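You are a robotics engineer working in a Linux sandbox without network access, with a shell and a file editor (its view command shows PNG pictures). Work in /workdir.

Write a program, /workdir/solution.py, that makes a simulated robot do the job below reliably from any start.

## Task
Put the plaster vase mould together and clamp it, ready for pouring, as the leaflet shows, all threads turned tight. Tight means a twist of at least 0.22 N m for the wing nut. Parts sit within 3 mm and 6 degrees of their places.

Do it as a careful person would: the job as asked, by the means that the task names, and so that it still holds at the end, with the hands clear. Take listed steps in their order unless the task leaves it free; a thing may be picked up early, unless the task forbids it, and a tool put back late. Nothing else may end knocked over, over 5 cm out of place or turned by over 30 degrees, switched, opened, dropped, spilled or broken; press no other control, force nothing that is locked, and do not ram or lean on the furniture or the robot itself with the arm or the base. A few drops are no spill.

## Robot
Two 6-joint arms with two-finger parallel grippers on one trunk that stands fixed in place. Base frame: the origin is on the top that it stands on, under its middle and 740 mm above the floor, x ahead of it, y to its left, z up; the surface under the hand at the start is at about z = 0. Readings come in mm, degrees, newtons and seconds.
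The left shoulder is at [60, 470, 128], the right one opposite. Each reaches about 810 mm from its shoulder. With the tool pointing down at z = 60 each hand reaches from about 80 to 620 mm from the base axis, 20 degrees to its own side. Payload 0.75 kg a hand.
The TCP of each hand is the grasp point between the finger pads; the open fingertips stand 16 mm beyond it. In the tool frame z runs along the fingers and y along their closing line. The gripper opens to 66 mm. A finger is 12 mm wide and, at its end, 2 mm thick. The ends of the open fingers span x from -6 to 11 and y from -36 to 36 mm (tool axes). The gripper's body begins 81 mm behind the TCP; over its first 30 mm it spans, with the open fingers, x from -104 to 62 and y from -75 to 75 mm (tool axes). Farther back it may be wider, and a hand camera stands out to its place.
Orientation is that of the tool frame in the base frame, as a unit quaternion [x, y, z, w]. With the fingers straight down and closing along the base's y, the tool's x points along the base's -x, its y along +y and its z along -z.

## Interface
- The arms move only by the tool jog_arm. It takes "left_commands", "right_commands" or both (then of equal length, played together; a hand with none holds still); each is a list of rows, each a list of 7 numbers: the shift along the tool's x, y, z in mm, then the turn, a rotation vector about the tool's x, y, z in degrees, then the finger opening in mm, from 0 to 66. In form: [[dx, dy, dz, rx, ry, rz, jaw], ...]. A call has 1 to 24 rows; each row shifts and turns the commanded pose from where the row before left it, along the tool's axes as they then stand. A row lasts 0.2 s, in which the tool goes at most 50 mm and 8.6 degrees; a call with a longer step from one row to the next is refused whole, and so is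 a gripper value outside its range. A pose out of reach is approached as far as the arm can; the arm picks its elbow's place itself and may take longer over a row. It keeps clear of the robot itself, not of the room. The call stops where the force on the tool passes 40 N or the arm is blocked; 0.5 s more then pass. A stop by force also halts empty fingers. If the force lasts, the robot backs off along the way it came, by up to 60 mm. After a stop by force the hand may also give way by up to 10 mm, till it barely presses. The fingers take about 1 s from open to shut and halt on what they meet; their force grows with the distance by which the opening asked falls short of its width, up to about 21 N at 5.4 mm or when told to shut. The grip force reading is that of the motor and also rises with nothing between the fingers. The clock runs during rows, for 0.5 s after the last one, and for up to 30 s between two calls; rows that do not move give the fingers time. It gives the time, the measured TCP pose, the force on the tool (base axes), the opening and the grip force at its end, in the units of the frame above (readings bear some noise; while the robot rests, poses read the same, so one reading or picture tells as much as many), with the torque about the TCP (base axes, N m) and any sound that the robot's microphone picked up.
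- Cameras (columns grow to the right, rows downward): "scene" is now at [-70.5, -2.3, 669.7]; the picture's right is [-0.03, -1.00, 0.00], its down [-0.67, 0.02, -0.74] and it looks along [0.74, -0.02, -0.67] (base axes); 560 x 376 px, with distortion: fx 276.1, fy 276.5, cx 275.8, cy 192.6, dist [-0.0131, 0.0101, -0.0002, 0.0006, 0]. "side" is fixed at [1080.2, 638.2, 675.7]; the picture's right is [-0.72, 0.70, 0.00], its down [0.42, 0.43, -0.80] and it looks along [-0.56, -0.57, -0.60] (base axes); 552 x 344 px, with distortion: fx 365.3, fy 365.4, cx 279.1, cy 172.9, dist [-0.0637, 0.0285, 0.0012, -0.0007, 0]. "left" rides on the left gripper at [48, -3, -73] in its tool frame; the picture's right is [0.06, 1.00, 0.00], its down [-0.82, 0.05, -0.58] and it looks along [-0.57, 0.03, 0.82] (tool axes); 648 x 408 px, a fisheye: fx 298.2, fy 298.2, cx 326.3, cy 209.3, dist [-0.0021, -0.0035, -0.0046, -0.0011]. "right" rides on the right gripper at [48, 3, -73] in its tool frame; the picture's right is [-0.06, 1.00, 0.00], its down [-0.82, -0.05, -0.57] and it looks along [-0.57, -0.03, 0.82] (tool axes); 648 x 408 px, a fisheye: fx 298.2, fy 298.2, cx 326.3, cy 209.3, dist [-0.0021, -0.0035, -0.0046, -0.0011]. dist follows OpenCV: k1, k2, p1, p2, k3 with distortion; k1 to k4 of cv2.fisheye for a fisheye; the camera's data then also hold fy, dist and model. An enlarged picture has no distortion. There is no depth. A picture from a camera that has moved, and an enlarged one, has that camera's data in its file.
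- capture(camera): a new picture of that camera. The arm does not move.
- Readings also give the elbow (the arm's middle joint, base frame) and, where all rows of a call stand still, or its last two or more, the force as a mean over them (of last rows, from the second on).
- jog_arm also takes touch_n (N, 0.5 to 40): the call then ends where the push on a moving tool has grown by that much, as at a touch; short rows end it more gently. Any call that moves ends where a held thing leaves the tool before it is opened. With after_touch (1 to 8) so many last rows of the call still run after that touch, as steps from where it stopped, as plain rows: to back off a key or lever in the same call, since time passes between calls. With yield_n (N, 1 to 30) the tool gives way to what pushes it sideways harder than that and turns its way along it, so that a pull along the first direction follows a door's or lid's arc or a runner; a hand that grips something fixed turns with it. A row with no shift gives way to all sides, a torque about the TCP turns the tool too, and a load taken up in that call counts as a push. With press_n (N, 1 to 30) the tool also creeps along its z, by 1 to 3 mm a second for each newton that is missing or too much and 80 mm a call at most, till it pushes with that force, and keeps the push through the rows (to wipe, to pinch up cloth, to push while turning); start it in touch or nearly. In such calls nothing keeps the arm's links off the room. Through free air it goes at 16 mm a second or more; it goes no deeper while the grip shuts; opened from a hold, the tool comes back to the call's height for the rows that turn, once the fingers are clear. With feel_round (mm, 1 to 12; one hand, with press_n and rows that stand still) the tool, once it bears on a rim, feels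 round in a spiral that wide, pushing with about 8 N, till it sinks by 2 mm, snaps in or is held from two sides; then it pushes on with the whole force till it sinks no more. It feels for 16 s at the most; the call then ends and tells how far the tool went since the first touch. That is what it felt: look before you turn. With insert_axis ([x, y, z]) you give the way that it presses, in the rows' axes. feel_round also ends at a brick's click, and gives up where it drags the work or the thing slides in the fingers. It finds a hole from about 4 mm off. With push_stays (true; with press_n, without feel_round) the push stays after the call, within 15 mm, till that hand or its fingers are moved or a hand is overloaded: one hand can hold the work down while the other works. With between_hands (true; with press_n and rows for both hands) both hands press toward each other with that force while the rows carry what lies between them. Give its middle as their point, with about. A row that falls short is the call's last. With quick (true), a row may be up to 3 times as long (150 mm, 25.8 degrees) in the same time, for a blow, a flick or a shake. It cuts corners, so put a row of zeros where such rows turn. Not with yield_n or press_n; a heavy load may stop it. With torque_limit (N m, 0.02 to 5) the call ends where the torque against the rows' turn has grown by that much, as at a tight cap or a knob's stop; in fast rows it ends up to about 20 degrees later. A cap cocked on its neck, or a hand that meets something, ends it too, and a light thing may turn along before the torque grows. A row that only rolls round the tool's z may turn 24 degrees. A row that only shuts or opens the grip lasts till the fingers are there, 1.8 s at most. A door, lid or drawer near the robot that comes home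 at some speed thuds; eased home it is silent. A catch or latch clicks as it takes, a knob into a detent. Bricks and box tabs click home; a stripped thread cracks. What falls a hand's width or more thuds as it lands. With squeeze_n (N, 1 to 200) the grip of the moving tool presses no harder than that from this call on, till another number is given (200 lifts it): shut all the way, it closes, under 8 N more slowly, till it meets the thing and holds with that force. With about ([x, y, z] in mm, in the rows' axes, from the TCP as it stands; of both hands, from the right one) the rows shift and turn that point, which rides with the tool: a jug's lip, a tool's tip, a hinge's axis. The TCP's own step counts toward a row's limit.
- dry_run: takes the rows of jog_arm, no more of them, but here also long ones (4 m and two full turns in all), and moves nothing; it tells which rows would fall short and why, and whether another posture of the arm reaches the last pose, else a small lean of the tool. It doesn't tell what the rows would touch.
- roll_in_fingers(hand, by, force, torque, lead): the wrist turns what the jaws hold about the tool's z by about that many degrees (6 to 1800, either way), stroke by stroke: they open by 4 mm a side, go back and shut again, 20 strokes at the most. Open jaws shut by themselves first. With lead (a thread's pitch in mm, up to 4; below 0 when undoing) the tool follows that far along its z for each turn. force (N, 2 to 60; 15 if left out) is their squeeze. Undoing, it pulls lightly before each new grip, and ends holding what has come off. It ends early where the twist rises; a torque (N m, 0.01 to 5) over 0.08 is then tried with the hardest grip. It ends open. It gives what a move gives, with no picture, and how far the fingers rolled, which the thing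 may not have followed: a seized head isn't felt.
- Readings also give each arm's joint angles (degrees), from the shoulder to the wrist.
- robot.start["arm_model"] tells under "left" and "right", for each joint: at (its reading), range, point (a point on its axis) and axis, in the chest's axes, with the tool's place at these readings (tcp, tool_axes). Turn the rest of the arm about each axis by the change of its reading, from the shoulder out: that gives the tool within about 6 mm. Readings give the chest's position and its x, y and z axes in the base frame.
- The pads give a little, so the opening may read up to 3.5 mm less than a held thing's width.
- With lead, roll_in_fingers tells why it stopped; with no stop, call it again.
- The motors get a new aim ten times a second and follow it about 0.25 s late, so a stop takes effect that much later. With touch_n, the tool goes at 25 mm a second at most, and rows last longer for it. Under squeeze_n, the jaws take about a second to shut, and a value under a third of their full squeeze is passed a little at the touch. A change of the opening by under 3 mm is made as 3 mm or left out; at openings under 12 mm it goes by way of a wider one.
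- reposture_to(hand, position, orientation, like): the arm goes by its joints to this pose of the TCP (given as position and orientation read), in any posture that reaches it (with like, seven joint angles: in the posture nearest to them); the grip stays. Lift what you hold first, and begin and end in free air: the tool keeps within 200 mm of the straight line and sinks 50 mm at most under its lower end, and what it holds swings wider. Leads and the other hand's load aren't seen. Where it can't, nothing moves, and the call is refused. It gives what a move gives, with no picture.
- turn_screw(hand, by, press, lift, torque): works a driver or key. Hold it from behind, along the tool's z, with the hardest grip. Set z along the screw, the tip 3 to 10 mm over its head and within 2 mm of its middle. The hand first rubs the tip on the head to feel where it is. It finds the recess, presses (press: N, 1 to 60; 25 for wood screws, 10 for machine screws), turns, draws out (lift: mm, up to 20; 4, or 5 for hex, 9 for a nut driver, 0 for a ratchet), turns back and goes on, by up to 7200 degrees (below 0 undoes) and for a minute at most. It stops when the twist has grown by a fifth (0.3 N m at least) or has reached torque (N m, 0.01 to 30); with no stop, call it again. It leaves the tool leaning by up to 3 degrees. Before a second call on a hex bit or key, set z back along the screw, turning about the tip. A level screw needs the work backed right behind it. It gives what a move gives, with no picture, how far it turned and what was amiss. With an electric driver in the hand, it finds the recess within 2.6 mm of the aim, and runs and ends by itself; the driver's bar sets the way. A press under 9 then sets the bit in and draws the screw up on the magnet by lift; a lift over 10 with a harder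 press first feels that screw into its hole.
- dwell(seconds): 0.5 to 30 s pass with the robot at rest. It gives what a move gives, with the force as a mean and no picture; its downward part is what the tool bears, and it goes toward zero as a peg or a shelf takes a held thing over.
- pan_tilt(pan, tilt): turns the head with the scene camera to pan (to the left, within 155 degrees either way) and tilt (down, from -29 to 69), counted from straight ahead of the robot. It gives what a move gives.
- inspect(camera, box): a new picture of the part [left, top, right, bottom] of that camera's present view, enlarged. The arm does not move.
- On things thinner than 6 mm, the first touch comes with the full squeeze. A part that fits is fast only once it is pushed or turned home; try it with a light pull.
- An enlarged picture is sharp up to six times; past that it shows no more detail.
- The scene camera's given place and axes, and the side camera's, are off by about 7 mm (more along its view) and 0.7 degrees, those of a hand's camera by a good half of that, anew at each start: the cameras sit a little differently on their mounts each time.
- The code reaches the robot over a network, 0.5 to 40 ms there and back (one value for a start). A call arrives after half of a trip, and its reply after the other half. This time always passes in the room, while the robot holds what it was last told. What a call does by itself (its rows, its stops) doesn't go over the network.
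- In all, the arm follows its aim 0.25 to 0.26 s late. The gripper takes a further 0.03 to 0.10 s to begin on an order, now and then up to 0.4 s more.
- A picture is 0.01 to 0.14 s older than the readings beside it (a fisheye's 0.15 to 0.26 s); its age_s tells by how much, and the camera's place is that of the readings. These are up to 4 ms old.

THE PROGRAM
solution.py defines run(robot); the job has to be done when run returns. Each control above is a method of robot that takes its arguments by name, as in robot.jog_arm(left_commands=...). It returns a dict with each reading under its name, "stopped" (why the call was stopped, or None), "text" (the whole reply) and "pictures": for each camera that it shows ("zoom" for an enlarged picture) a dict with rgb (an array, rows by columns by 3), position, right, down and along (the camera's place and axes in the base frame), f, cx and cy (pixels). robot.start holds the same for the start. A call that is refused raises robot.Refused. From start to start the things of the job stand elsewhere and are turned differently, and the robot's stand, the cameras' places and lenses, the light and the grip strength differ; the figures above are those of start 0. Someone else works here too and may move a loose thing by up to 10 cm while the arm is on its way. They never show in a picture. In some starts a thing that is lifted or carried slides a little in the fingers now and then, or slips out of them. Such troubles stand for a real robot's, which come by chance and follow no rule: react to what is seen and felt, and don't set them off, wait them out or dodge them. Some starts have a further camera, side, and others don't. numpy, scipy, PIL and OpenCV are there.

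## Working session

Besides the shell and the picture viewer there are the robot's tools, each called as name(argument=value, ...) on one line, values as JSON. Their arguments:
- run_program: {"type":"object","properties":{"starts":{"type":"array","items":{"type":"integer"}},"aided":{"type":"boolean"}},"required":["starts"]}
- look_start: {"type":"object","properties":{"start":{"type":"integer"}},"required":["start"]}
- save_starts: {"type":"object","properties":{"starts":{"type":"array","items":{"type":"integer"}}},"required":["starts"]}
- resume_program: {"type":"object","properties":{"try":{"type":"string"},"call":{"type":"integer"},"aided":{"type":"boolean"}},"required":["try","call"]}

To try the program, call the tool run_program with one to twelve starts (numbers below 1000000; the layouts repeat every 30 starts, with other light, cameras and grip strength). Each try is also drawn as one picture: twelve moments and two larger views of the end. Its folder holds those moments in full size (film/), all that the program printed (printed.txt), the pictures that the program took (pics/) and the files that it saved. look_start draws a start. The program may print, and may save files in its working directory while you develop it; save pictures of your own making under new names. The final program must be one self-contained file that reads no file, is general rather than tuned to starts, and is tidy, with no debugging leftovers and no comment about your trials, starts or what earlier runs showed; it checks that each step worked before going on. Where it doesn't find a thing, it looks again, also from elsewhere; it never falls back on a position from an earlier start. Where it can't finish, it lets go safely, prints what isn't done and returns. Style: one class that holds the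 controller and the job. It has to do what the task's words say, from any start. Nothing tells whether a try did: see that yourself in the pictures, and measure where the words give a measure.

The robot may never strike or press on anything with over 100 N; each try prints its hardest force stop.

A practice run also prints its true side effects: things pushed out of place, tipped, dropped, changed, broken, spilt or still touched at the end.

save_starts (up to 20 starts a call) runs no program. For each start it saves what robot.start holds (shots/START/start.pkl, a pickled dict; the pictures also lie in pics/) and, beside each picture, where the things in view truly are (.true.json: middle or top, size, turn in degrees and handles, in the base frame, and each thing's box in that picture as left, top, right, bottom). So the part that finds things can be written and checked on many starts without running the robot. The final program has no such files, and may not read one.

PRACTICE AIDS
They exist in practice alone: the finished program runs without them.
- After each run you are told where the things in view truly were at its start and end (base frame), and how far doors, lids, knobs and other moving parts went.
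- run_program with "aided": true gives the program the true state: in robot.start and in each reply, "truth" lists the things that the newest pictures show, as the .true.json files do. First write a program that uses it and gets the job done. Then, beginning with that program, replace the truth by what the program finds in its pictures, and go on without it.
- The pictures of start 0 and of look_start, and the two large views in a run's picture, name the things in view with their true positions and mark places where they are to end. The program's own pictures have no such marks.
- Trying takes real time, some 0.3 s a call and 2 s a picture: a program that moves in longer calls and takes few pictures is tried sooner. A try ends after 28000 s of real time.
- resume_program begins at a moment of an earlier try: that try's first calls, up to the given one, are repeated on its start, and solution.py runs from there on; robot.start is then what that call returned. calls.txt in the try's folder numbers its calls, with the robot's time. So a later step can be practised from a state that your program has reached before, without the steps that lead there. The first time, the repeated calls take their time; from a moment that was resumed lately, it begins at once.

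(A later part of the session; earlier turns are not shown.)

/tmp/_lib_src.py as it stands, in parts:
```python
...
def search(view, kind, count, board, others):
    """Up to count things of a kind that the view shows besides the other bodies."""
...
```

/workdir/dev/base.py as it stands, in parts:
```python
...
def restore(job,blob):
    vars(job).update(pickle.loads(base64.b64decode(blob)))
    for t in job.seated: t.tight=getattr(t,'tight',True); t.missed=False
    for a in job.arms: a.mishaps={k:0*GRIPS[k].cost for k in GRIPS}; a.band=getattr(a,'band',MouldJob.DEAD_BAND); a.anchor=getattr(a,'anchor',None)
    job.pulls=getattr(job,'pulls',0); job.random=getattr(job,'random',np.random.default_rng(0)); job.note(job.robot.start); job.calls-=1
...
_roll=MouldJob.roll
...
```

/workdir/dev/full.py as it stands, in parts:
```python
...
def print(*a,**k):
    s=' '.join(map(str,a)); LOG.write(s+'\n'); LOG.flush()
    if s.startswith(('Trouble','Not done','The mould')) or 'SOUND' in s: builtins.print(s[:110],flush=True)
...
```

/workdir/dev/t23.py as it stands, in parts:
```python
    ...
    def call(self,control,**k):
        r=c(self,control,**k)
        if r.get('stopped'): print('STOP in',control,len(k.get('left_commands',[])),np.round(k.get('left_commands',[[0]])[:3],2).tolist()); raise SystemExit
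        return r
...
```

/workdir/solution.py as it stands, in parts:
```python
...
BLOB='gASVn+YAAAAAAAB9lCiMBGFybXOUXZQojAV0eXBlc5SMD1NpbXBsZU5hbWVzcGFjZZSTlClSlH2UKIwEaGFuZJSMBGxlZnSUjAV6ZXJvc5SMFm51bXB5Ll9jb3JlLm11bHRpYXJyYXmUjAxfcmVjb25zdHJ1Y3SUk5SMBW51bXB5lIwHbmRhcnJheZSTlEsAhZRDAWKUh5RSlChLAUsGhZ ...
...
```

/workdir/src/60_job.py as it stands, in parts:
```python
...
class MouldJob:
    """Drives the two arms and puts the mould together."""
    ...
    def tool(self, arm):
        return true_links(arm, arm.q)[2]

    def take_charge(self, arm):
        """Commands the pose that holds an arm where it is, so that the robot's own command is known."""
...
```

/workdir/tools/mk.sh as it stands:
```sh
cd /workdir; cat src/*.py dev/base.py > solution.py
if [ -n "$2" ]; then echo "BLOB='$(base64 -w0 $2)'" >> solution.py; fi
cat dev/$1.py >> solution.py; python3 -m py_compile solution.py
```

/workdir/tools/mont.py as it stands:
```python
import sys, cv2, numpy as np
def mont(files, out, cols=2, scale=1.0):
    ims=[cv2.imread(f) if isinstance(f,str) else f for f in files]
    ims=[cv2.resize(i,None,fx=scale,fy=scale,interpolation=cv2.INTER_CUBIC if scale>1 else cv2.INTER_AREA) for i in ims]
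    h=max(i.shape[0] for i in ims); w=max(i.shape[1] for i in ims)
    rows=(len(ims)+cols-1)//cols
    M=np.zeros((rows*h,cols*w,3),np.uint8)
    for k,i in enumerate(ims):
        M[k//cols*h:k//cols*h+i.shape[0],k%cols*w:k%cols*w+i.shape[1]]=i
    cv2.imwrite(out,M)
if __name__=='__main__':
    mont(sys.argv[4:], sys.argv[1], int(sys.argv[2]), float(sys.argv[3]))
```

View /workdir/view/a.png

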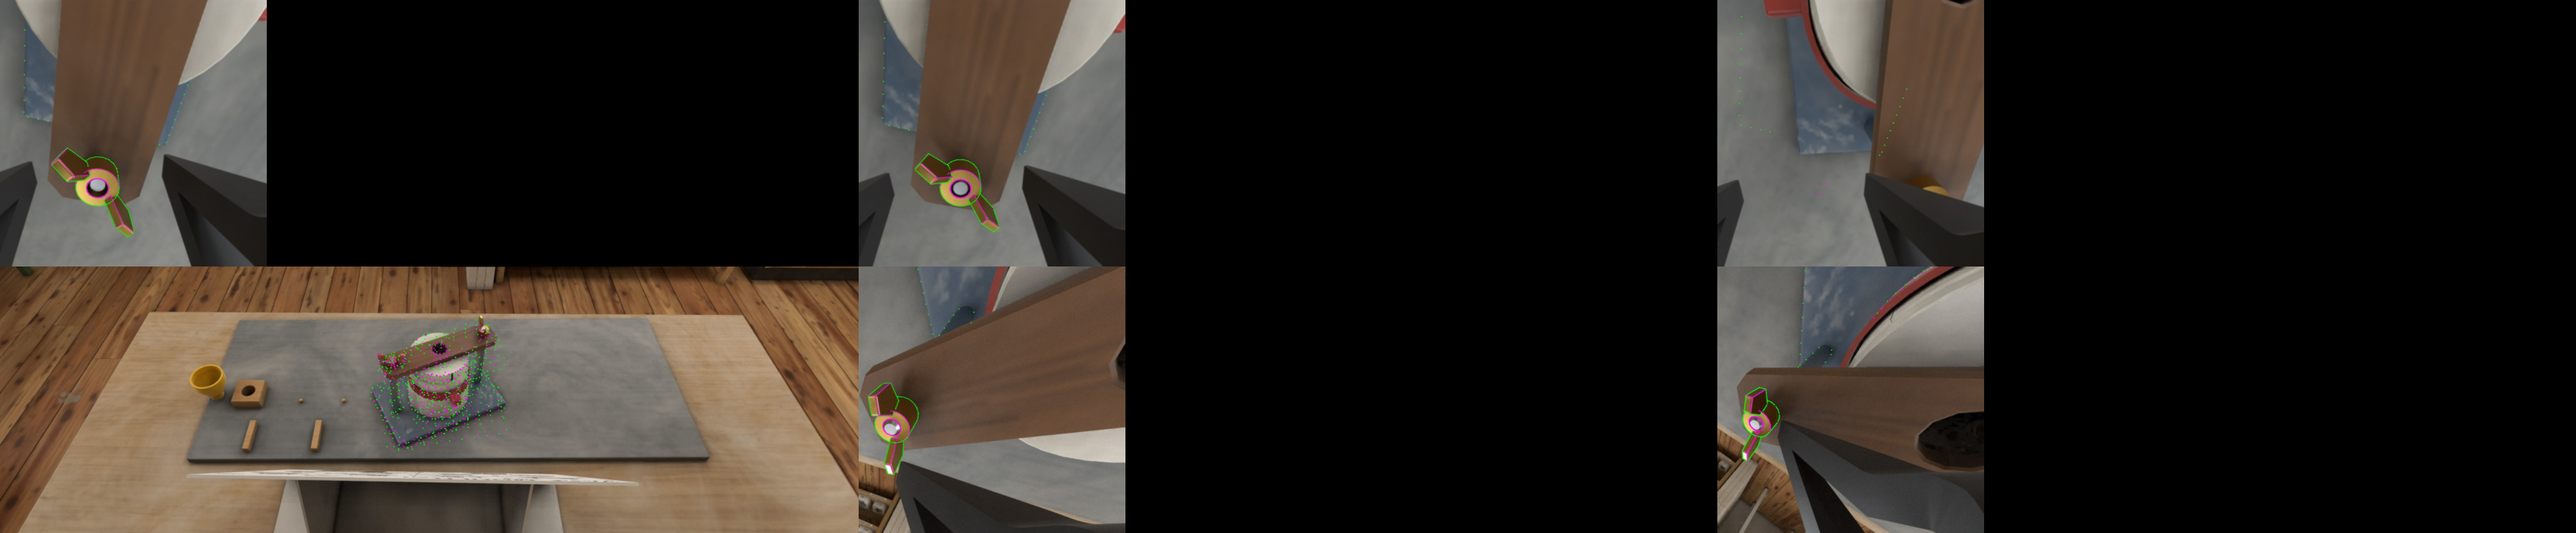

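View /workdir/runs/057_start110/film.png

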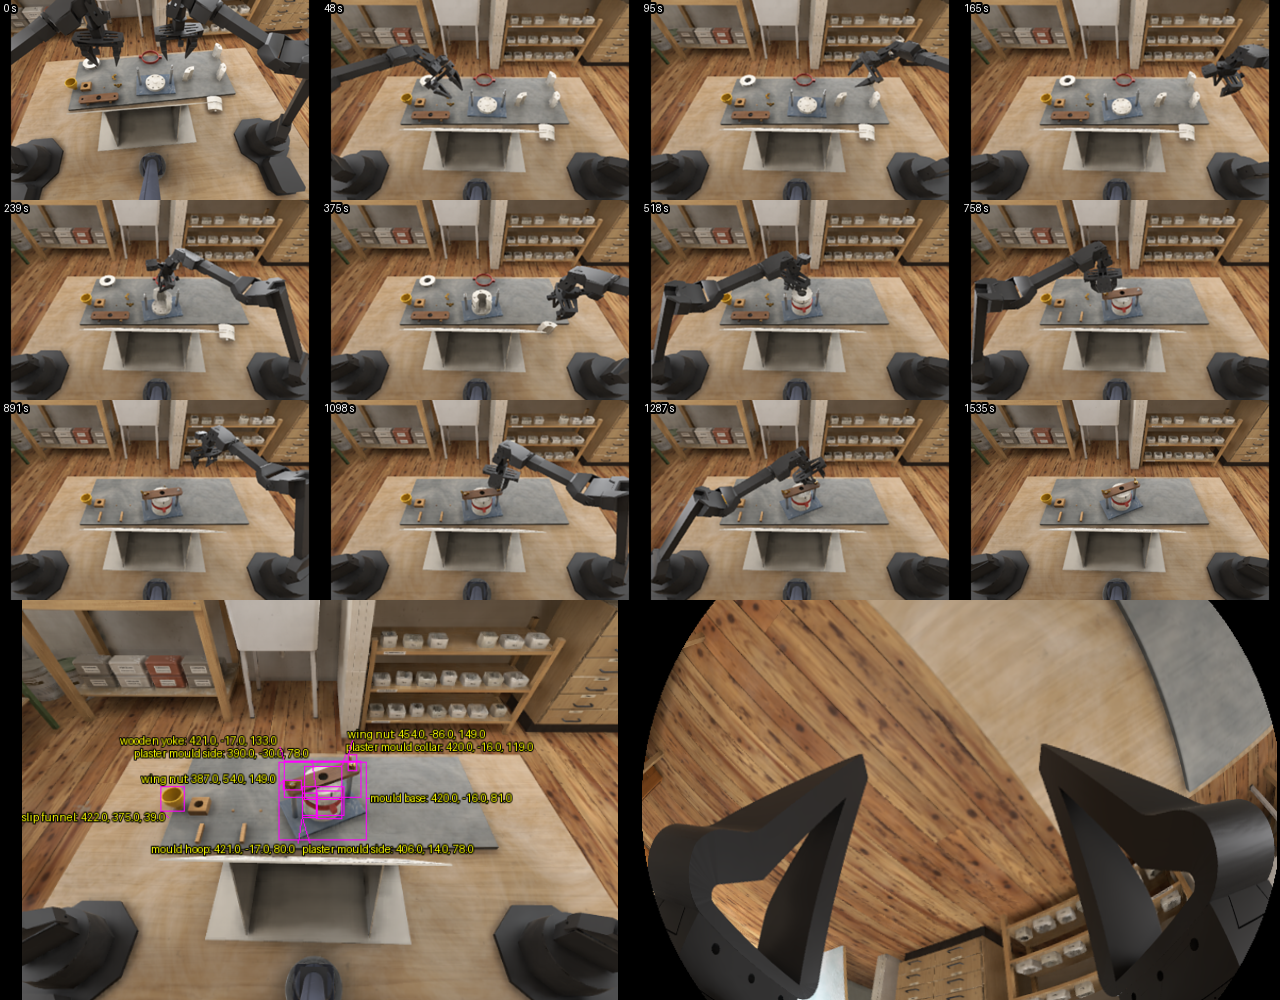

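```bash
cd /workdir && python3 - <<'EOF'
import glob,re
for f in sorted(glob.glob('runs/057_*/log.txt')+glob.glob('runs/053_*/log.txt')):
    out=[];
    for l in open(f):
        if 'tighten nut' in l: out.append('\n   T:')
        m=re.search(r'left ([-\d.]+)$',l.strip())
        if 'on rod' in l: out.append('[%s]'%m.group(1))
        m=re.match(r'\s+roll q (-?\d+) M (-?[\d.]+) (\w+)',l)
        if m:
            q,M,r=m.groups(); out.append(('!%s:'%q if r=='True' else '')+str(int(round(float(M)*100))))
        if 'STOPPED' in l and 'left the tool' in l and out: out.append('L')
        if l.startswith('Trouble') and out: out.append('TR')
    print(f[5:16],' '.join(out)[:900])
EOF
```

```text
053_start35 
   T: [6.4] 5 12 10 12 [3.6] 9 15 11 12 [1.2] 10 12 12 !100:0 12 74 [-0.4] 
   T: [7.8] 9 8 7 11 [5.9] 8 12 10 10 [3.6] 13 11 13 !96:2 37 65 L [1.4]
053_start42 
   T: [6.8] 11 11 11 13 [3.3] 8 5 8 7 [1.0] 7 12 9 !96:-9 59 [0.4] 
   T: [7.6] 8 9 7 8 [5.9] 7 6 10 6 [3.0] 13 8 L 15 !98:-1 54 70 [1.8]
053_start47 
053_start51 
   T: [7.5] 12 10 10 12 [4.4] 10 13 11 10 [1.6] 17 9 8 !95:3 26 73 [-0.3] 
   T: [7.8] 4 6 9 8 [5.8] 10 7 10 10 [3.3] 8 12 10 !97:-1 52 [1.3]
053_start84 
   T: [7.2] 14 12 12 12 [5.1] 11 9 10 14 [2.8] 15 12 10 !96:-4 60 L [-0.3] 
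   T: [7.6] 10 8 10 13 [5.5] 8 8 12 8 [3.7] 10 11 10 !96:0 18 69 [1.6]
053_start89 
   T: [6.5] 11 9 9 9 [4.3] 11 12 8 12 [1.9] 12 12 6 !94:4 11 56 [-0.1] TR 
   T: [7.7] 12 8 8 9 [5.9] 14 10 11 8 [3.1] 7 5 7 !95:-5 36 58 [1.7]
057_start10 
   T: [7.3] 14 10 10 9 [4.8] 9 4 12 10 [2.7] 8 10 11 !94:-8 16 61 [0.6] 
   T: [7.5] 5 3 8 9 [5.5] 4 10 6 11 [3.2] 2 8 12 !103:-2 14 23 70 [1.8]
057_start10 
   T: [7.7] 11 13 11 14 [5.7] 12 8 14 13 [2.8] 17 11 12 !96:-1 22 52 68 [1.4] 
   T: [7.6] 10 8 4 12 [5.3] 9 8 6 12 [2.0] 9 9 6 !98:-12 52 [0.6]
057_start10 
   T: [6.8] 8 12 10 9 [5.0] 9 6 11 7 [2.5] 12 10 12 !102:4 12 70 [1.1] 
   T: [7.6] 7 11 12 10 [5.7] 13 9 12 10 [3.5] 11 13 11 !104:-4 39 68 [1.9]
057_start10 
   T: [5.4] 11 9 12 9 [5.1] 8 11 3 13 [2.7] 12 11 9 !90:-9 56 [0.4] L TR 
   T: [7.4] 8 7 8 9 [5.4] 6 11 7 8 [3.2] 10 8 5 !100:-2 54 [1.2]
057_start10 
   T: [6.8] 10 3 9 7 [4.7] 7 2 7 12 [2.8] 13 12 7 !96:-3 42 63 [-0.2] 
   T: [6.7] 9 13 6 8 [5.6] 12 11 13 11 [3.1] 11 9 9 !99:1 55 [1.7]
057_start10 
   T: [7.4] 8 5 9 7 [5.3] 10 8 7 9 [2.4] 7 10 5 !97:-11 51 [0.6] 
   T: [7.9] 10 9 10 12 [5.6] 8 6 9 12 [3.2] 9 12 10 !95:-2 42 68 [1.7]
057_start11 
   T: [6.9] 9 11 9 6 [4.9] 13 13 12 15 [2.6] 9 13 9 !98:1 59 [0.7] 
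   T: [7.7] 12 10 6 9 [5.1] 11 11 8 7 [2.6] 6 6 5 !96:-8 13 13 12 15 21 10 17 11 L 46 TR 
   T: [1.1] TR 
   T: [1.9] 0 TR 
   T: [1.4] TR 
   T: [1.6] TR 
   T: [1.5] 3 TR 
   T: [1.5] TR 
   T: [0.5] TR TR 
   T: [1.7] -8 TR
057_start90 
057_start91 
   T: [7.4] 8 12 8 15 [4.0] 10 13 13 12 [1.3] 12 9 9 !102:-2 81 L [0.4] 
   T: [7.8] 12 11 13 11 [5.3] 10 9 8 7 [3.3] 12 15 13 !104:-1 16 70 [2.3]
057_start93 
   T: [7.2] 8 11 10 8 [5.1] 9 10 11 9 [3.0] 10 11 8 !96:0 36 62 L [0.2] TR 
   T: [7.8] 8 13 4 5 [5.5] 8 16 10 10 [2.8] 14 9 10 !96:-4 32 68 [1.3]
057_start97 
   T: [7.1] 8 10 9 10 [4.7] 13 11 8 8 [2.0] 12 13 7 !95:1 24 41 56 [0.4] L TR 
   T: [7.9] 11 10 12 5 [6.0] 9 12 9 13 [3.3] 11 10 8 !100:-3 53 [2.0]
057_start98 
   T: [6.8] 9 11 10 10 [5.6] 9 9 10 9 [3.1] 6 8 8 !96:0 10 11 60 [-0.0] 
   T: [7.5] 9 6 10 9 [4.9] 9 10 8 6 [3.3] 12 13 13 !93:-6 10 11 16 22 27 30 35 16 L 10 !-41:4 20 31 36 35 43 44 43 23 TR 
   T: [2.5] 7 !111:-10 8 62 [1.5]
```

```bash
cd /workdir && awk '$1>=725 && $1<=762' runs/057_start110/calls.txt | tr '\n' ';'; echo; grep -n "CHECKPOINT" runs/057_start110/log.txt | sed -n 9,12p; grep -n "tighten nut" -A60 runs/057_start98/log.txt | grep -v "roll q" | tail -42 | cut -c1-170; grep -n "def strain" -A14 src/55_plan.py; grep -n '"nut"' src/25_models.py src/52_grips.py | cut -c1-260; grep -n "def nut_mesh\|def wing" -A10 src/25_models.py
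```

```text
725 1105.7 s jog_arm;726 1107.0 s jog_arm;727 1108.4 s jog_arm;728 1111.1 s jog_arm;729 1112.4 s jog_arm;730 1113.7 s jog_arm;731 1119.0 s jog_arm;732 1120.4 s jog_arm;733 1122.1 s jog_arm;734 1124.8 s jog_arm;735 1126.2 s jog_arm;736 1127.5 s jog_arm;737 1132.2 s jog_arm;738 1132.9 s reposture_to;739 1134.2 s jog_arm;740 1135.5 s jog_arm;741 1136.8 s jog_arm;742 1138.2 s jog_arm;743 1139.5 s jog_arm;744 1140.8 s jog_arm;745 1142.1 s jog_arm;746 1143.5 s jog_arm;747 1144.5 s jog_arm;748 1145.2 s reposture_to;749 1146.4 s jog_arm;750 1147.7 s jog_arm;751 1150.4 s jog_arm;752 1156.2 s jog_arm;753 1157.5 s jog_arm;754 1163.2 s jog_arm;755 1164.5 s jog_arm;756 1165.8 s jog_arm;757 1166.9 s dwell;758 1166.9 s inspect;759 1168.1 s jog_arm;760 1169.2 s jog_arm;761 1171.5 s jog_arm;762 1177.0 s jog_arm;
171:CHECKPOINT 9 call 418
217:CHECKPOINT 10 call 554
286:CHECKPOINT 11 call 761
300:CHECKPOINT 12 call 787
332-   STOPPED stopped in row 4 (right hand): the held thing left the tool; the commanded pose is now the measured one
334-   STOPPED stopped in row 5 (right hand): the torque grew by the amount asked; the commanded pose is now the measured one
344-   v101 base score 0.09 share 0.04 moved [ 0.3  0.1 -0.   0.  -0.   0. ]
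345-Trouble: the mould isn't where it was.
346-CHECKPOINT 11 call 911
347-   v102 mould score 0.29 share 0.47 moved [ 1.  -1.1  0.   0.   0.   0.1]
348-   v102 mould score 0.71 share 0.48 moved [1.4 0.6 0.  0.  0.  1.3]
349-   v102 mould score 0.71 share 0.48 moved [ 2.6 -1.5  0.   0.   0.   1.3]
350-   v102 mould score 0.36 share 0.47 moved [ 0.8  1.3 -0.   0.  -0.  -0.1]
351-   v102 mould score 0.44 share 0.49 moved [ 2.1 -0.3  0.   0.   0.  -3.4]
352-   v102 mould score 0.32 share 0.49 moved [ 0.   1.8 -0.  -0.  -0.   1.8]
353-   v102 mould score 0.55 share 0.49 moved [ 2.2 -1.7  0.   0.   0.  -4.4]
354:[1425] tighten nut
355-   v103 base score 0.85 share 0.08 moved [-0.3  0.9  0.4  0.1 -0.  -0.1]
356-   v103 nut score 0.81 share 0.92 moved [ -1.1   1.2  -0.8   0.6  -0.5 -67.1]
357-   on rod, left 2.5
359-   STOPPED stopped in row 9 (right hand): the torque grew by the amount asked; the commanded pose is now the measured one
363-   v104 base score 0.68 share 0.03 moved [-0.   1.  -0.2  0.1 -0.   0.1]
364-   v104 nut score 0.80 share 0.91 moved [-0.8  1.1 -0.9 -0.   0.6 80.1]
365-   on rod, left 1.5
366-CHECKPOINT 12 call 940
367-   v105 mould score 0.74 share 0.48 moved [ 0.1 -0.   0.   0.   0.   0. ]
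368-[1463] fit_part funnel
369-   plan funnel left cost 2.1 n1 lean 15/15 s0 w3 at [-25.   5.  57.] from [415. 359.] t1 r1 to [376. -25. 121.] t0 0.4s
370-   plan funnel left cost 2.1 n1 lean 15/15 s0 w3 at [-25.   5.  57.] from [415. 359.] t1 r1 to [376. -25. 121.] t0 0.4s
371-   v106 funnel score 0.90 share 0.80 moved [-1.7 -4.2  2.9 -0.1  0.5 -3.8]
372-   closed 3.7 29.9
373-   v107 funnel score 0.89 share 0.59 moved [-0.5  0.9  0.8  0.9 -0.5  0.5]
374-   plan funnel left cost 1.9 n1 lean 15/16 s0 w3 at [-24.   6.  56.] from [412. 355.] t1 r1 to [376. -25. 121.] t0 0.1s
375-   v108 funnel score 0.91 share 0.59 moved [-0.4 -0.1 -0.3 -0.2  0.5  0.2]
376-   v108 base score 0.87 share 0.11 moved [ 0.1 -0.5 -0.7  0.2  0.   0. ]
377-   settle 8 calls, left [0.8 0.7 1.3]
378-   press 23.2 15>19.3 ~15>14.9 7>6.6 -1>1.3 ~-6>0.9
379-   v109 funnel score 0.91 share 0.57 moved [ 0.2 -1.9  0.1 -2.1 -0.2  0.4]
380-   v109 base score 0.91 share 0.08 moved [ 0.5  0.1  0.7  0.1 -0.   0.1]
381-   misfit 0.86 [ 0.1  0.3  0.2 -3.  -0.1  0. ]
382-   v110 base score 0.71 share 0.12 moved [ 0.3 -0.2  0.3  0.4 -0.1  0. ]
383-   v110 funnel score 0.94 share 0.70 moved [-0.6 -0.1 -0.3 -0.5  0.3  0.1]
384-   misfit 0.18 [-0.4  0.2 -0.3 -0.4  0.4  0.1]
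385-CHECKPOINT 13 call 987
386-   v111 mould score 0.72 share 0.46 moved [ 0.   0.1 -0.   0.  -0.   0. ]
387-The mould is together and clamped.
src/25_models.py:68:    "nut": nut_mesh(),
src/25_models.py:78:COUNT = {"base": 1, "funnel": 1, "hoop": 1, "yoke": 1, "collar": 1, "side": 4, "nut": 2}
src/25_models.py:85:        "nut": (ROD_TOP - 4, (0, 90, 180, 270), 19), "funnel": (YOKE_SEAT - 7, range(0, 360, 30), 45)}
src/25_models.py:89:            "yoke": ((0, 0, 35), (0, 0, 28)), "nut": ((0, 0, 14), (0, 0, 7)), "funnel": ((0, 0, 30), (0, 0, 22))}
src/25_models.py:92:PERIOD = {"base": 180, "side": 360, "hoop": 180, "collar": 90, "yoke": 180, "nut": 180, "funnel": 0}
src/25_models.py:97:    "nut": [UPRIGHT, OVERTURNED] + [rot("x", rad(a)) @ rot("z", rad(b)) for a, b in ((70, 0), (90, -15), (90, 15), (120, 0))],
src/25_models.py:107:    "funnel": ((0.1, 0.6), (1.05, 9), (-9, 9)), "nut": ((0.08, 0.36), (0.45, 1.05), (-9, 9)),
src/52_grips.py:30:    "nut": [pinch((0, 0, 6), (0, 1, 0), 10, 0, 3.5, x=1.5), pinch((0, 0, 17), (1, 0, 0), 25, 0.5, 5, 6, seats=False)]
src/52_grips.py:47:        for angle in np.arange(0, 360, 7.5 if kind in ("nut", "side") else 15):
src/52_grips.py:56:                    seats = place.seats and (kind != "nut" or ahead[2] < -0.999)
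39:def nut_mesh():
40-    wing = prism([(8.5, 3.35), (18.7, 8), (20.6, 20.6), (13, 21.7), (6, 10.8), (7.2, 7.1)], -1.66, 1.66)
41-    return mesh(lathe([(8.5, 0), (8.5, 11)], 20), opening_at(0, 0, 11, 4.3), opening_at(0, 0, 0, 4.3, -1),
42-                *[placed(pose(rot("z", a) @ rot("x", np.pi / 2)), wing) for a in (0, np.pi)])
43-
44-
45-def yoke_mesh():
46-    outline = [(-95, -14), (-87, -22), (87, -22), (95, -14), (95, 14), (87, 22), (-87, 22), (-95, 14)]
47-    return mesh(prism(outline, 0, YOKE_HEIGHT),
48-                *[opening_at(x, 0, YOKE_HEIGHT, r) for x, r in ((0, 11.8), (-ROD_X, 4.75), (ROD_X, 4.75))])
49-
```

```bash
cd /workdir; cat > dev/t24.py <<'EOF'
def run(robot):
    job=MouldJob(robot); restore(job,BLOB); arm=job.arms[1]; arm.jaw=26.
    def show(tag,r,pic=True):
        s='%s q %.0f tool %s open %.1f g %.1f F %s M %s'%(tag,np.degrees(arm.q[5]),job.tool(arm)[:3,3],arm.opening,r['right_grasp_force'],r['right_wrist_force'],r['right_moment'])
        if pic:
            c=job.call('capture',camera='right'); cv2.imwrite(f'c_{tag}.jpg',c['pictures']['right']['rgb'][100:330,200:450,::-1])
            s+=' '+' '.join(f"{t['name'][-4:]}{t['centre']}{t.get('yaw')}" for t in c.get('truth',[]) if 'base' in t['name'] or ('nut' in t['name'] and t['centre'][1]<0))
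        print(s)
    show('00',robot.start)
    job.take_charge(arm); show('01',job.reply)
    for k in range(8):
        _roll(job,arm,rad(4),3); show('%02d'%(k+2),job.reply)
        if arm.moment[2]>.55: break
EOF
sh tools/mk.sh t24 runs/057_start110/cp_10.pkl
```

```text
(no output)
```

resume_program(try="057_start110", call=737, aided=true)

```text
start 110: the program ran to its end; ended at 1144 s after 19 calls; force stops 0; side effects: mould nut is still touched; picture: runs/061_start110/film.png
truly, at the start (base frame, mm): mould base middle [402.0, -48.0, 81.0], turned -92.0 degrees; plaster mould side middle [427.0, -403.0, 50.0], turned -107.0 degrees; plaster mould side middle [430.0, -224.0, 50.0], turned 34.0 degrees; plaster mould side middle [589.0, -431.0, 50.0], turned -76.0 degrees; plaster mould side middle [249.0, -321.0, 18.0], turned -60.0 degrees; mould hoop middle [609.0, -36.0, 20.0], turned 171.0 degrees; plaster mould collar middle [594.0, 309.0, 21.0], turned 37.0 degrees; wooden yoke middle [337.0, 236.0, 29.0], turned 91.0 degrees; slip funnel middle [423.0, 373.0, 39.0], turned -95.0 degrees; wing nut middle [413.0, 147.0, 23.0], turned 91.0 degrees; wing nut middle [473.0, 171.0, 21.0], turned 0.0 degrees; vase mould leaflet middle [181.0, 13.0, 133.0], turned 89.0 degrees; mould ware board middle [465.0, -32.0, 16.0], turned 91.0 degrees
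truly, at the end (base frame, mm): mould base middle [391.0, -19.0, 81.0], turned -80.0 degrees; plaster mould side middle [397.0, -51.0, 78.0], turned -80.0 degrees; plaster mould side middle [424.0, -13.0, 78.0], turned 10.0 degrees; plaster mould side middle [385.0, 14.0, 78.0], turned 100.0 degrees; plaster mould side middle [359.0, -24.0, 78.0], turned -170.0 degrees; mould hoop middle [392.0, -19.0, 80.0], turned 100.0 degrees; plaster mould collar middle [391.0, -18.0, 119.0], turned 10.0 degrees; wooden yoke middle [392.0, -20.0, 133.0], turned -80.0 degrees; slip funnel middle [421.0, 375.0, 39.0], turned -95.0 degrees; wing nut middle [378.0, 58.0, 149.0], turned 74.0 degrees; wing nut middle [405.0, -96.0, 149.0], turned -179.0 degrees; mould ware board middle [463.0, -30.0, 16.0], turned 91.0 degrees; vase mould leaflet middle [181.0, 13.0, 133.0], turned 89.0 degrees
   STOPPED stopped in row 20 (right hand): the torque grew by the amount asked; the commanded pose is now the measured one
   STOPPED stopped in row 20 (right hand): the torque grew by the amount asked; the commanded pose is now the measured one
00 q 96 tool [397.7 -98.8 160.4] open 25.5 g 0.1 F [-1.6, -2.0, -1.9] M [0.07, -0.05, -0.07] base[391.0, -19.0, 81.0]-80.0  nut[405.0, -95.0, 149.0]-178.0
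01 q 96 tool [397.7 -98.8 160.4] open 25.5 g 0.0 F [-2.7, -1.9, -1.2] M [0.05, -0.07, -0.1] base[391.0, -19.0, 81.0]-80.0  nut[405.0, -95.0, 149.0]-178.0
02 q 99 tool [397.4 -98.7 160.5] open 26.5 g 1.8 F [-5.6, -7.3, -0.3] M [0.14, -0.12, 0.13] base[391.0, -19.0, 81.0]-80.0  nut[405.0, -95.0, 149.0]-178.0
03 q 103 tool [396.8 -98.1 160.7] open 27.2 g 4.2 F [-8.1, -8.9, -6.2] M [0.11, -0.06, 0.48] base[391.0, -19.0, 81.0]-80.0  nut[405.0, -95.0, 149.0]-179.0
04 q 107 tool [395.5 -97.3 160.7] open 27.5 g 4.3 F [4.5, 4.9, 3.6] M [0.06, 0.07, 0.21] base[391.0, -19.0, 81.0]-80.0  nut[405.0, -95.0, 149.0]-179.0
05 q 111 tool [394.1 -95.9 159.8] open 27.0 g 3.0 F [2.5, 4.7, 1.7] M [-0.03, 0.14, 0.19] base[391.0, -19.0, 81.0]-80.0  nut[405.0, -95.0, 149.0]-179.0
06 q 115 tool [393.4 -95.4 160. ] open 27.0 g 2.9 F [-9.3, -7.7, -1.4] M [0.11, -0.17, 0.18] base[391.0, -19.0, 81.0]-80.0  nut[405.0, -95.0, 149.0]-179.0
07 q 119 tool [393.  -94.  160.3] open 27.2 g 4.1 F [-7.5, -6.8, -1.3] M [0.11, -0.1, 0.2] base[391.0, -19.0, 81.0]-80.0  nut[405.0, -95.0, 149.0]-179.0
08 q 123 tool [392.9 -93.2 160.8] open 27.2 g 4.2 F [-7.6, -7.2, -0.1] M [0.17, -0.09, 0.14] base[391.0, -19.0, 81.0]-80.0  nut[405.0, -96.0, 149.0]-179.0
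09 q 127 tool [392.8 -92.  160.8] open 27.0 g 3.0 F [-5.5, -4.1, -0.1] M [0.12, -0.1, 0.21] base[391.0, -19.0, 81.0]-80.0  nut[405.0, -96.0, 149.0]-179.0
```

```bash
cd /workdir; python3 tools/mont.py view/a.png 5 1.2 runs/061_start110/c_0*.jpg
```

```text
(no output)
```

View /workdir/view/a.png

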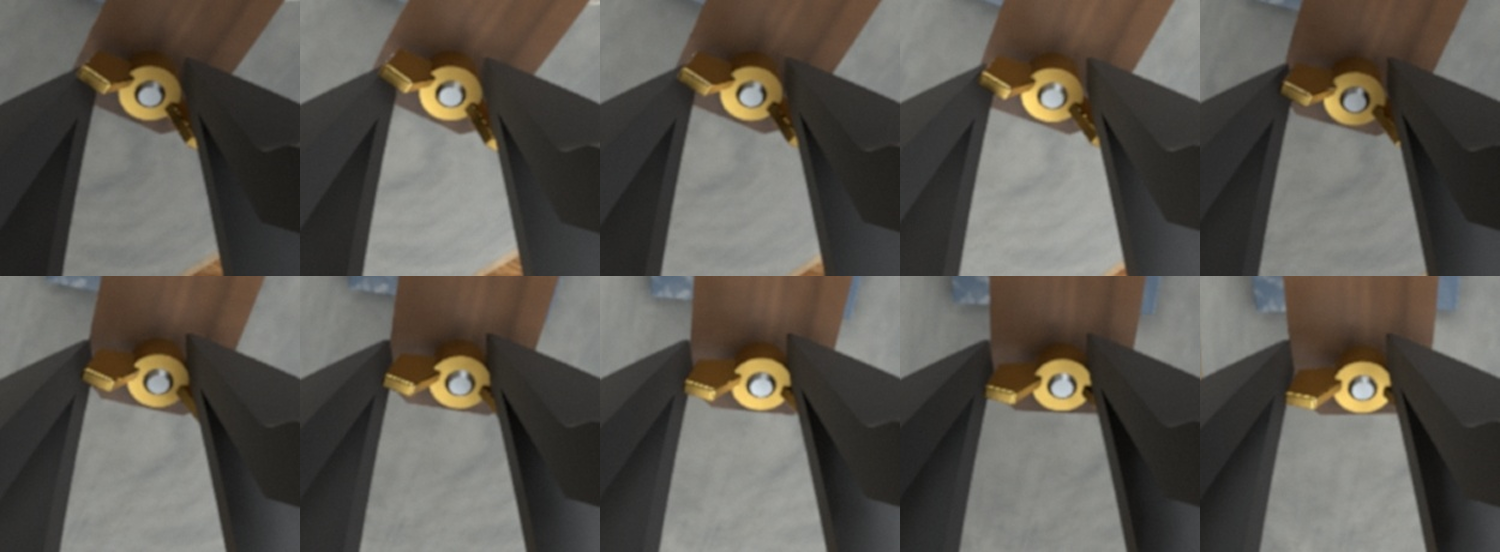

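```bash
cd /workdir && grep -n "def strain" -A16 src/*.py | cut -c1-220; grep -n "def misfit" -A12 src/*.py | cut -c1-220; sed -n 76,108p src/25_models.py; grep -n "def rod_strain" -A14 src/*.py | cut -c1-220; grep -n "^def line" -A16 src/*.py | cut -c1-200
```

```text
src/50_room.py:85:def strain(arm, tools):
src/50_room.py-86-    """How awkward an array of tool poses is for an arm; infinite where it can't take them."""
src/50_room.py-87-    span, lean = span_of(arm, tools), np.arccos(np.clip(-tools[..., 2, 2], -1, 1))
src/50_room.py-88-    cost = np.full(span.shape, np.inf)
src/50_room.py-89-    near = (span < FULL_SPAN) & (span > 165) & (lean < rad(75))
src/50_room.py-90-    q = true_joints(arm, tools[near])
src/50_room.py-91-    slack = np.minimum(q - JOINT_LOW, JOINT_HIGH - q).min(-1)
src/50_room.py-92-    cost[near] = (np.where(slack < 0, np.inf, 3 * np.clip(1 - slack / 0.2, 0, 1) ** 2) + (lean[near] / rad(40)) ** 2
src/50_room.py-93-                  + np.maximum(span[near] - 565, 0) ** 2 / 900)
src/50_room.py-94-    return cost
src/50_room.py-95-
src/50_room.py-96-
src/50_room.py-97-def hand_mesh(opening):
src/50_room.py-98-    """The fingers and their carriers, as they hide things from the hand's camera."""
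src/50_room.py-99-    shapes = FINGER[1:], [(-70, -24, 24, 15, 52), (-40, -24, 24, 15, 50), (-29, -14, 14, 15, 46)]
src/50_room.py-100-    return mesh(plain=[loft([[(x, s * (opening / 2 + y), z) for x, y in ((low, inner), (high, inner), (high, outer), (low, outer))[::s]]
src/50_room.py-101-                             for z, low, high, inner, outer in shape]) for shape in shapes for s in (1, -1)])
src/45_find.py:167:def misfit(kind, T, seat):
src/45_find.py-168-    """How far a part is from its seat; under 1 it sits."""
src/45_find.py-169-    middle = MESH[kind].middle
src/45_find.py-170-    shift, turn = apply(T, middle) - apply(seat, middle), rotvec(T[:3, :3] @ seat[:3, :3].T)
src/45_find.py-171-    return max(norm(shift[:2]) / 2.5, abs(shift[2]) / 2, norm(turn[:2]) / rad(3.5), abs(turn[2]) / rad(4.5) * (PERIOD[kind] > 0))
                          for x, z in ((96.5, 3), (-54.5, 265))])),
}
COUNT = {"base": 1, "funnel": 1, "hoop": 1, "yoke": 1, "collar": 1, "side": 4, "nut": 2}

# For each part: the height and the turns at which it sits in the mould, and the lift that takes it over what is there.
COLLAR_SEAT = DISC_TOP + SIDE_HEIGHT
YOKE_SEAT = COLLAR_SEAT + COLLAR_HEIGHT
SEAT = {"side": (DISC_TOP, range(0, 360, 90), 85), "hoop": (DISC_TOP + LEDGE, (0, 180), 95),
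        "collar": (COLLAR_SEAT, range(0, 360, 90), 50), "yoke": (YOKE_SEAT, (0, 180), 35),
        "nut": (ROD_TOP - 4, (0, 90, 180, 270), 19), "funnel": (YOKE_SEAT - 7, range(0, 360, 30), 45)}
TRAIL = 180.0
# The way into a seat, in the seat's axes: where the part is checked, and where it starts straight down.
APPROACH = {"side": ((10, 0, 18), (2, 0, 8)), "hoop": ((0, 0, 50), (0, 0, 41)), "collar": ((0, 0, 18), (0, 0, 9)),
            "yoke": ((0, 0, 35), (0, 0, 28)), "nut": ((0, 0, 14), (0, 0, 7)), "funnel": ((0, 0, 30), (0, 0, 22))}

# The turn about its own axis after which a thing looks the same, and the ways in which it can lie.
PERIOD = {"base": 180, "side": 360, "hoop": 180, "collar": 90, "yoke": 180, "nut": 180, "funnel": 0}
UPRIGHT, OVERTURNED = np.eye(3), rot("x", np.pi)
RESTS = {
    "base": [UPRIGHT], "hoop": [UPRIGHT], "collar": [UPRIGHT], "yoke": [UPRIGHT, rot("x", np.pi / 2)],
    "side": [UPRIGHT] + [rot("y", np.pi / 2) @ rot("z", rad(a)) for a in (180, 0, 45, -45)],
    "nut": [UPRIGHT, OVERTURNED] + [rot("x", rad(a)) @ rot("z", rad(b)) for a, b in ((70, 0), (90, -15), (90, 15), (120, 0))],
    "funnel": [UPRIGHT, OVERTURNED, rot("y", rad(90)), rot("y", rad(70))],
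}

# Colours against the board's grey: ranges of log(red / green), log(green / blue) and log(green).
PLASTER = ((-0.08, 0.1), (-0.08, 0.12), (0.36, 9))
TINT = {
    "base": ((-9, -0.05), (-9, -0.06), (-1.2, 0.2)), "side": PLASTER, "collar": PLASTER, "leaflet": PLASTER,
    "board": ((-9, 0.08), (-9, 0.1), (-0.55, 0.36)),
    "hoop": ((0.6, 9), (-0.2, 0.3), (-9, 9)), "yoke": ((0.21, 0.36), (0.15, 0.33), (-0.6, -0.1)),
    "funnel": ((0.1, 0.6), (1.05, 9), (-9, 9)), "nut": ((0.08, 0.36), (0.45, 1.05), (-9, 9)),
}
src/55_plan.py:156:def rod_strain(arms, bases):
src/55_plan.py-157-    """How far bases (an array of x, y, yaw) are from where one hand can work on each rod and both on the mould."""
src/55_plan.py-158-    shoulders = np.array([apply(arm.stand, SHOULDER[arm.hand])[:2] for arm in arms])
src/55_plan.py-159-    along = np.c_[np.cos(bases[:, 2]), np.sin(bases[:, 2])]
src/55_plan.py-160-    reach = lambda shift: np.array([norm((bases[:, :2] + k * shift)[:, None] - shoulders, axis=2) for k in (-1, 1)])
src/55_plan.py-161-    rods, wrists, middle = reach(ROD_X * along).min(2), reach(162 * along[:, ::-1] * (1, -1)).min(0), reach(0)[0]
src/55_plan.py-162-    beyond = np.maximum(rods - 535, 0).sum(0) + np.maximum(wrists - 560, 0).sum(1) + np.maximum(middle - 630, 0).sum(1)
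src/55_plan.py-163-    return beyond, np.maximum(middle - 560, 0).sum(1) / 40
src/55_plan.py-164-
src/55_plan.py-165-
src/55_plan.py-166-def dragged(bases, rods, ways, length):
src/55_plan.py-167-    """Where bases get to when one of their rods (1 or -1) is drawn along a way; the plate follows like a trailer."""
src/55_plan.py-168-    heading = lambda angle: np.c_[np.cos(angle), np.sin(angle)]
src/55_plan.py-169-    front = bases[:, 2] + np.pi * (rods < 0)
src/55_plan.py-170-    after = ways + 2 * np.arctan(np.tan(wrapped(front - ways) / 2) * np.exp(-length / TRAIL))
src/50_room.py:104:def line(arm, first, last, near, stride, turn=5):
src/50_room.py-105-    """Postures that take the tool along a straight line, starting out from the posture near."""
src/50_room.py-106-    count = steps_between(first, last, stride, turn)
src/50_room.py-107-    poses = np.array([between(first, last, k / count) for k in range(1, count + 1)])
src/50_room.py-108-    return np.unwrap(np.vstack([near, true_joints(arm, within_reach(arm, poses))]), axis=0)[1:]
src/50_room.py-109-
src/50_room.py-110-
src/50_room.py-111-def route(arm, goal, ground, headroom):
src/50_room.py-112-    """Postures that take the tool up as far as need be, across and down to a goal."""
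src/50_room.py-113-    here, end = true_links(arm, arm.q)[2], true_joints(arm, goal)
src/50_room.py-114-    load = np.zeros((0, 3)) if arm.load is None else apply(inv(arm.grip.tool), SPARSE[arm.load.kind])
src/50_room.py-115-    points = np.vstack([*[at + arm.opening * ways for at, ways in (TIPS, KNUCKLES)], PALM, load])
src/50_room.py-116-    options = []
src/50_room.py-117-    for height in np.arange(min(here[2, 3], goal[2, 3]), 360, 15):
src/50_room.py-118-        up, down = (line(arm, T, raised(T, max(height - T[2, 3], 0)), q, 22) for T, q in ((here, arm.q), (goal, end)))
src/50_room.py-119-        up, down = (np.clip(leg, JOINT_LOW - 0.03, JOINT_HIGH + 0.03) for leg in (up, down))
src/50_room.py-120-        tools = true_links(arm, np.linspace(up[-1], down[-1], 21))[2]
```

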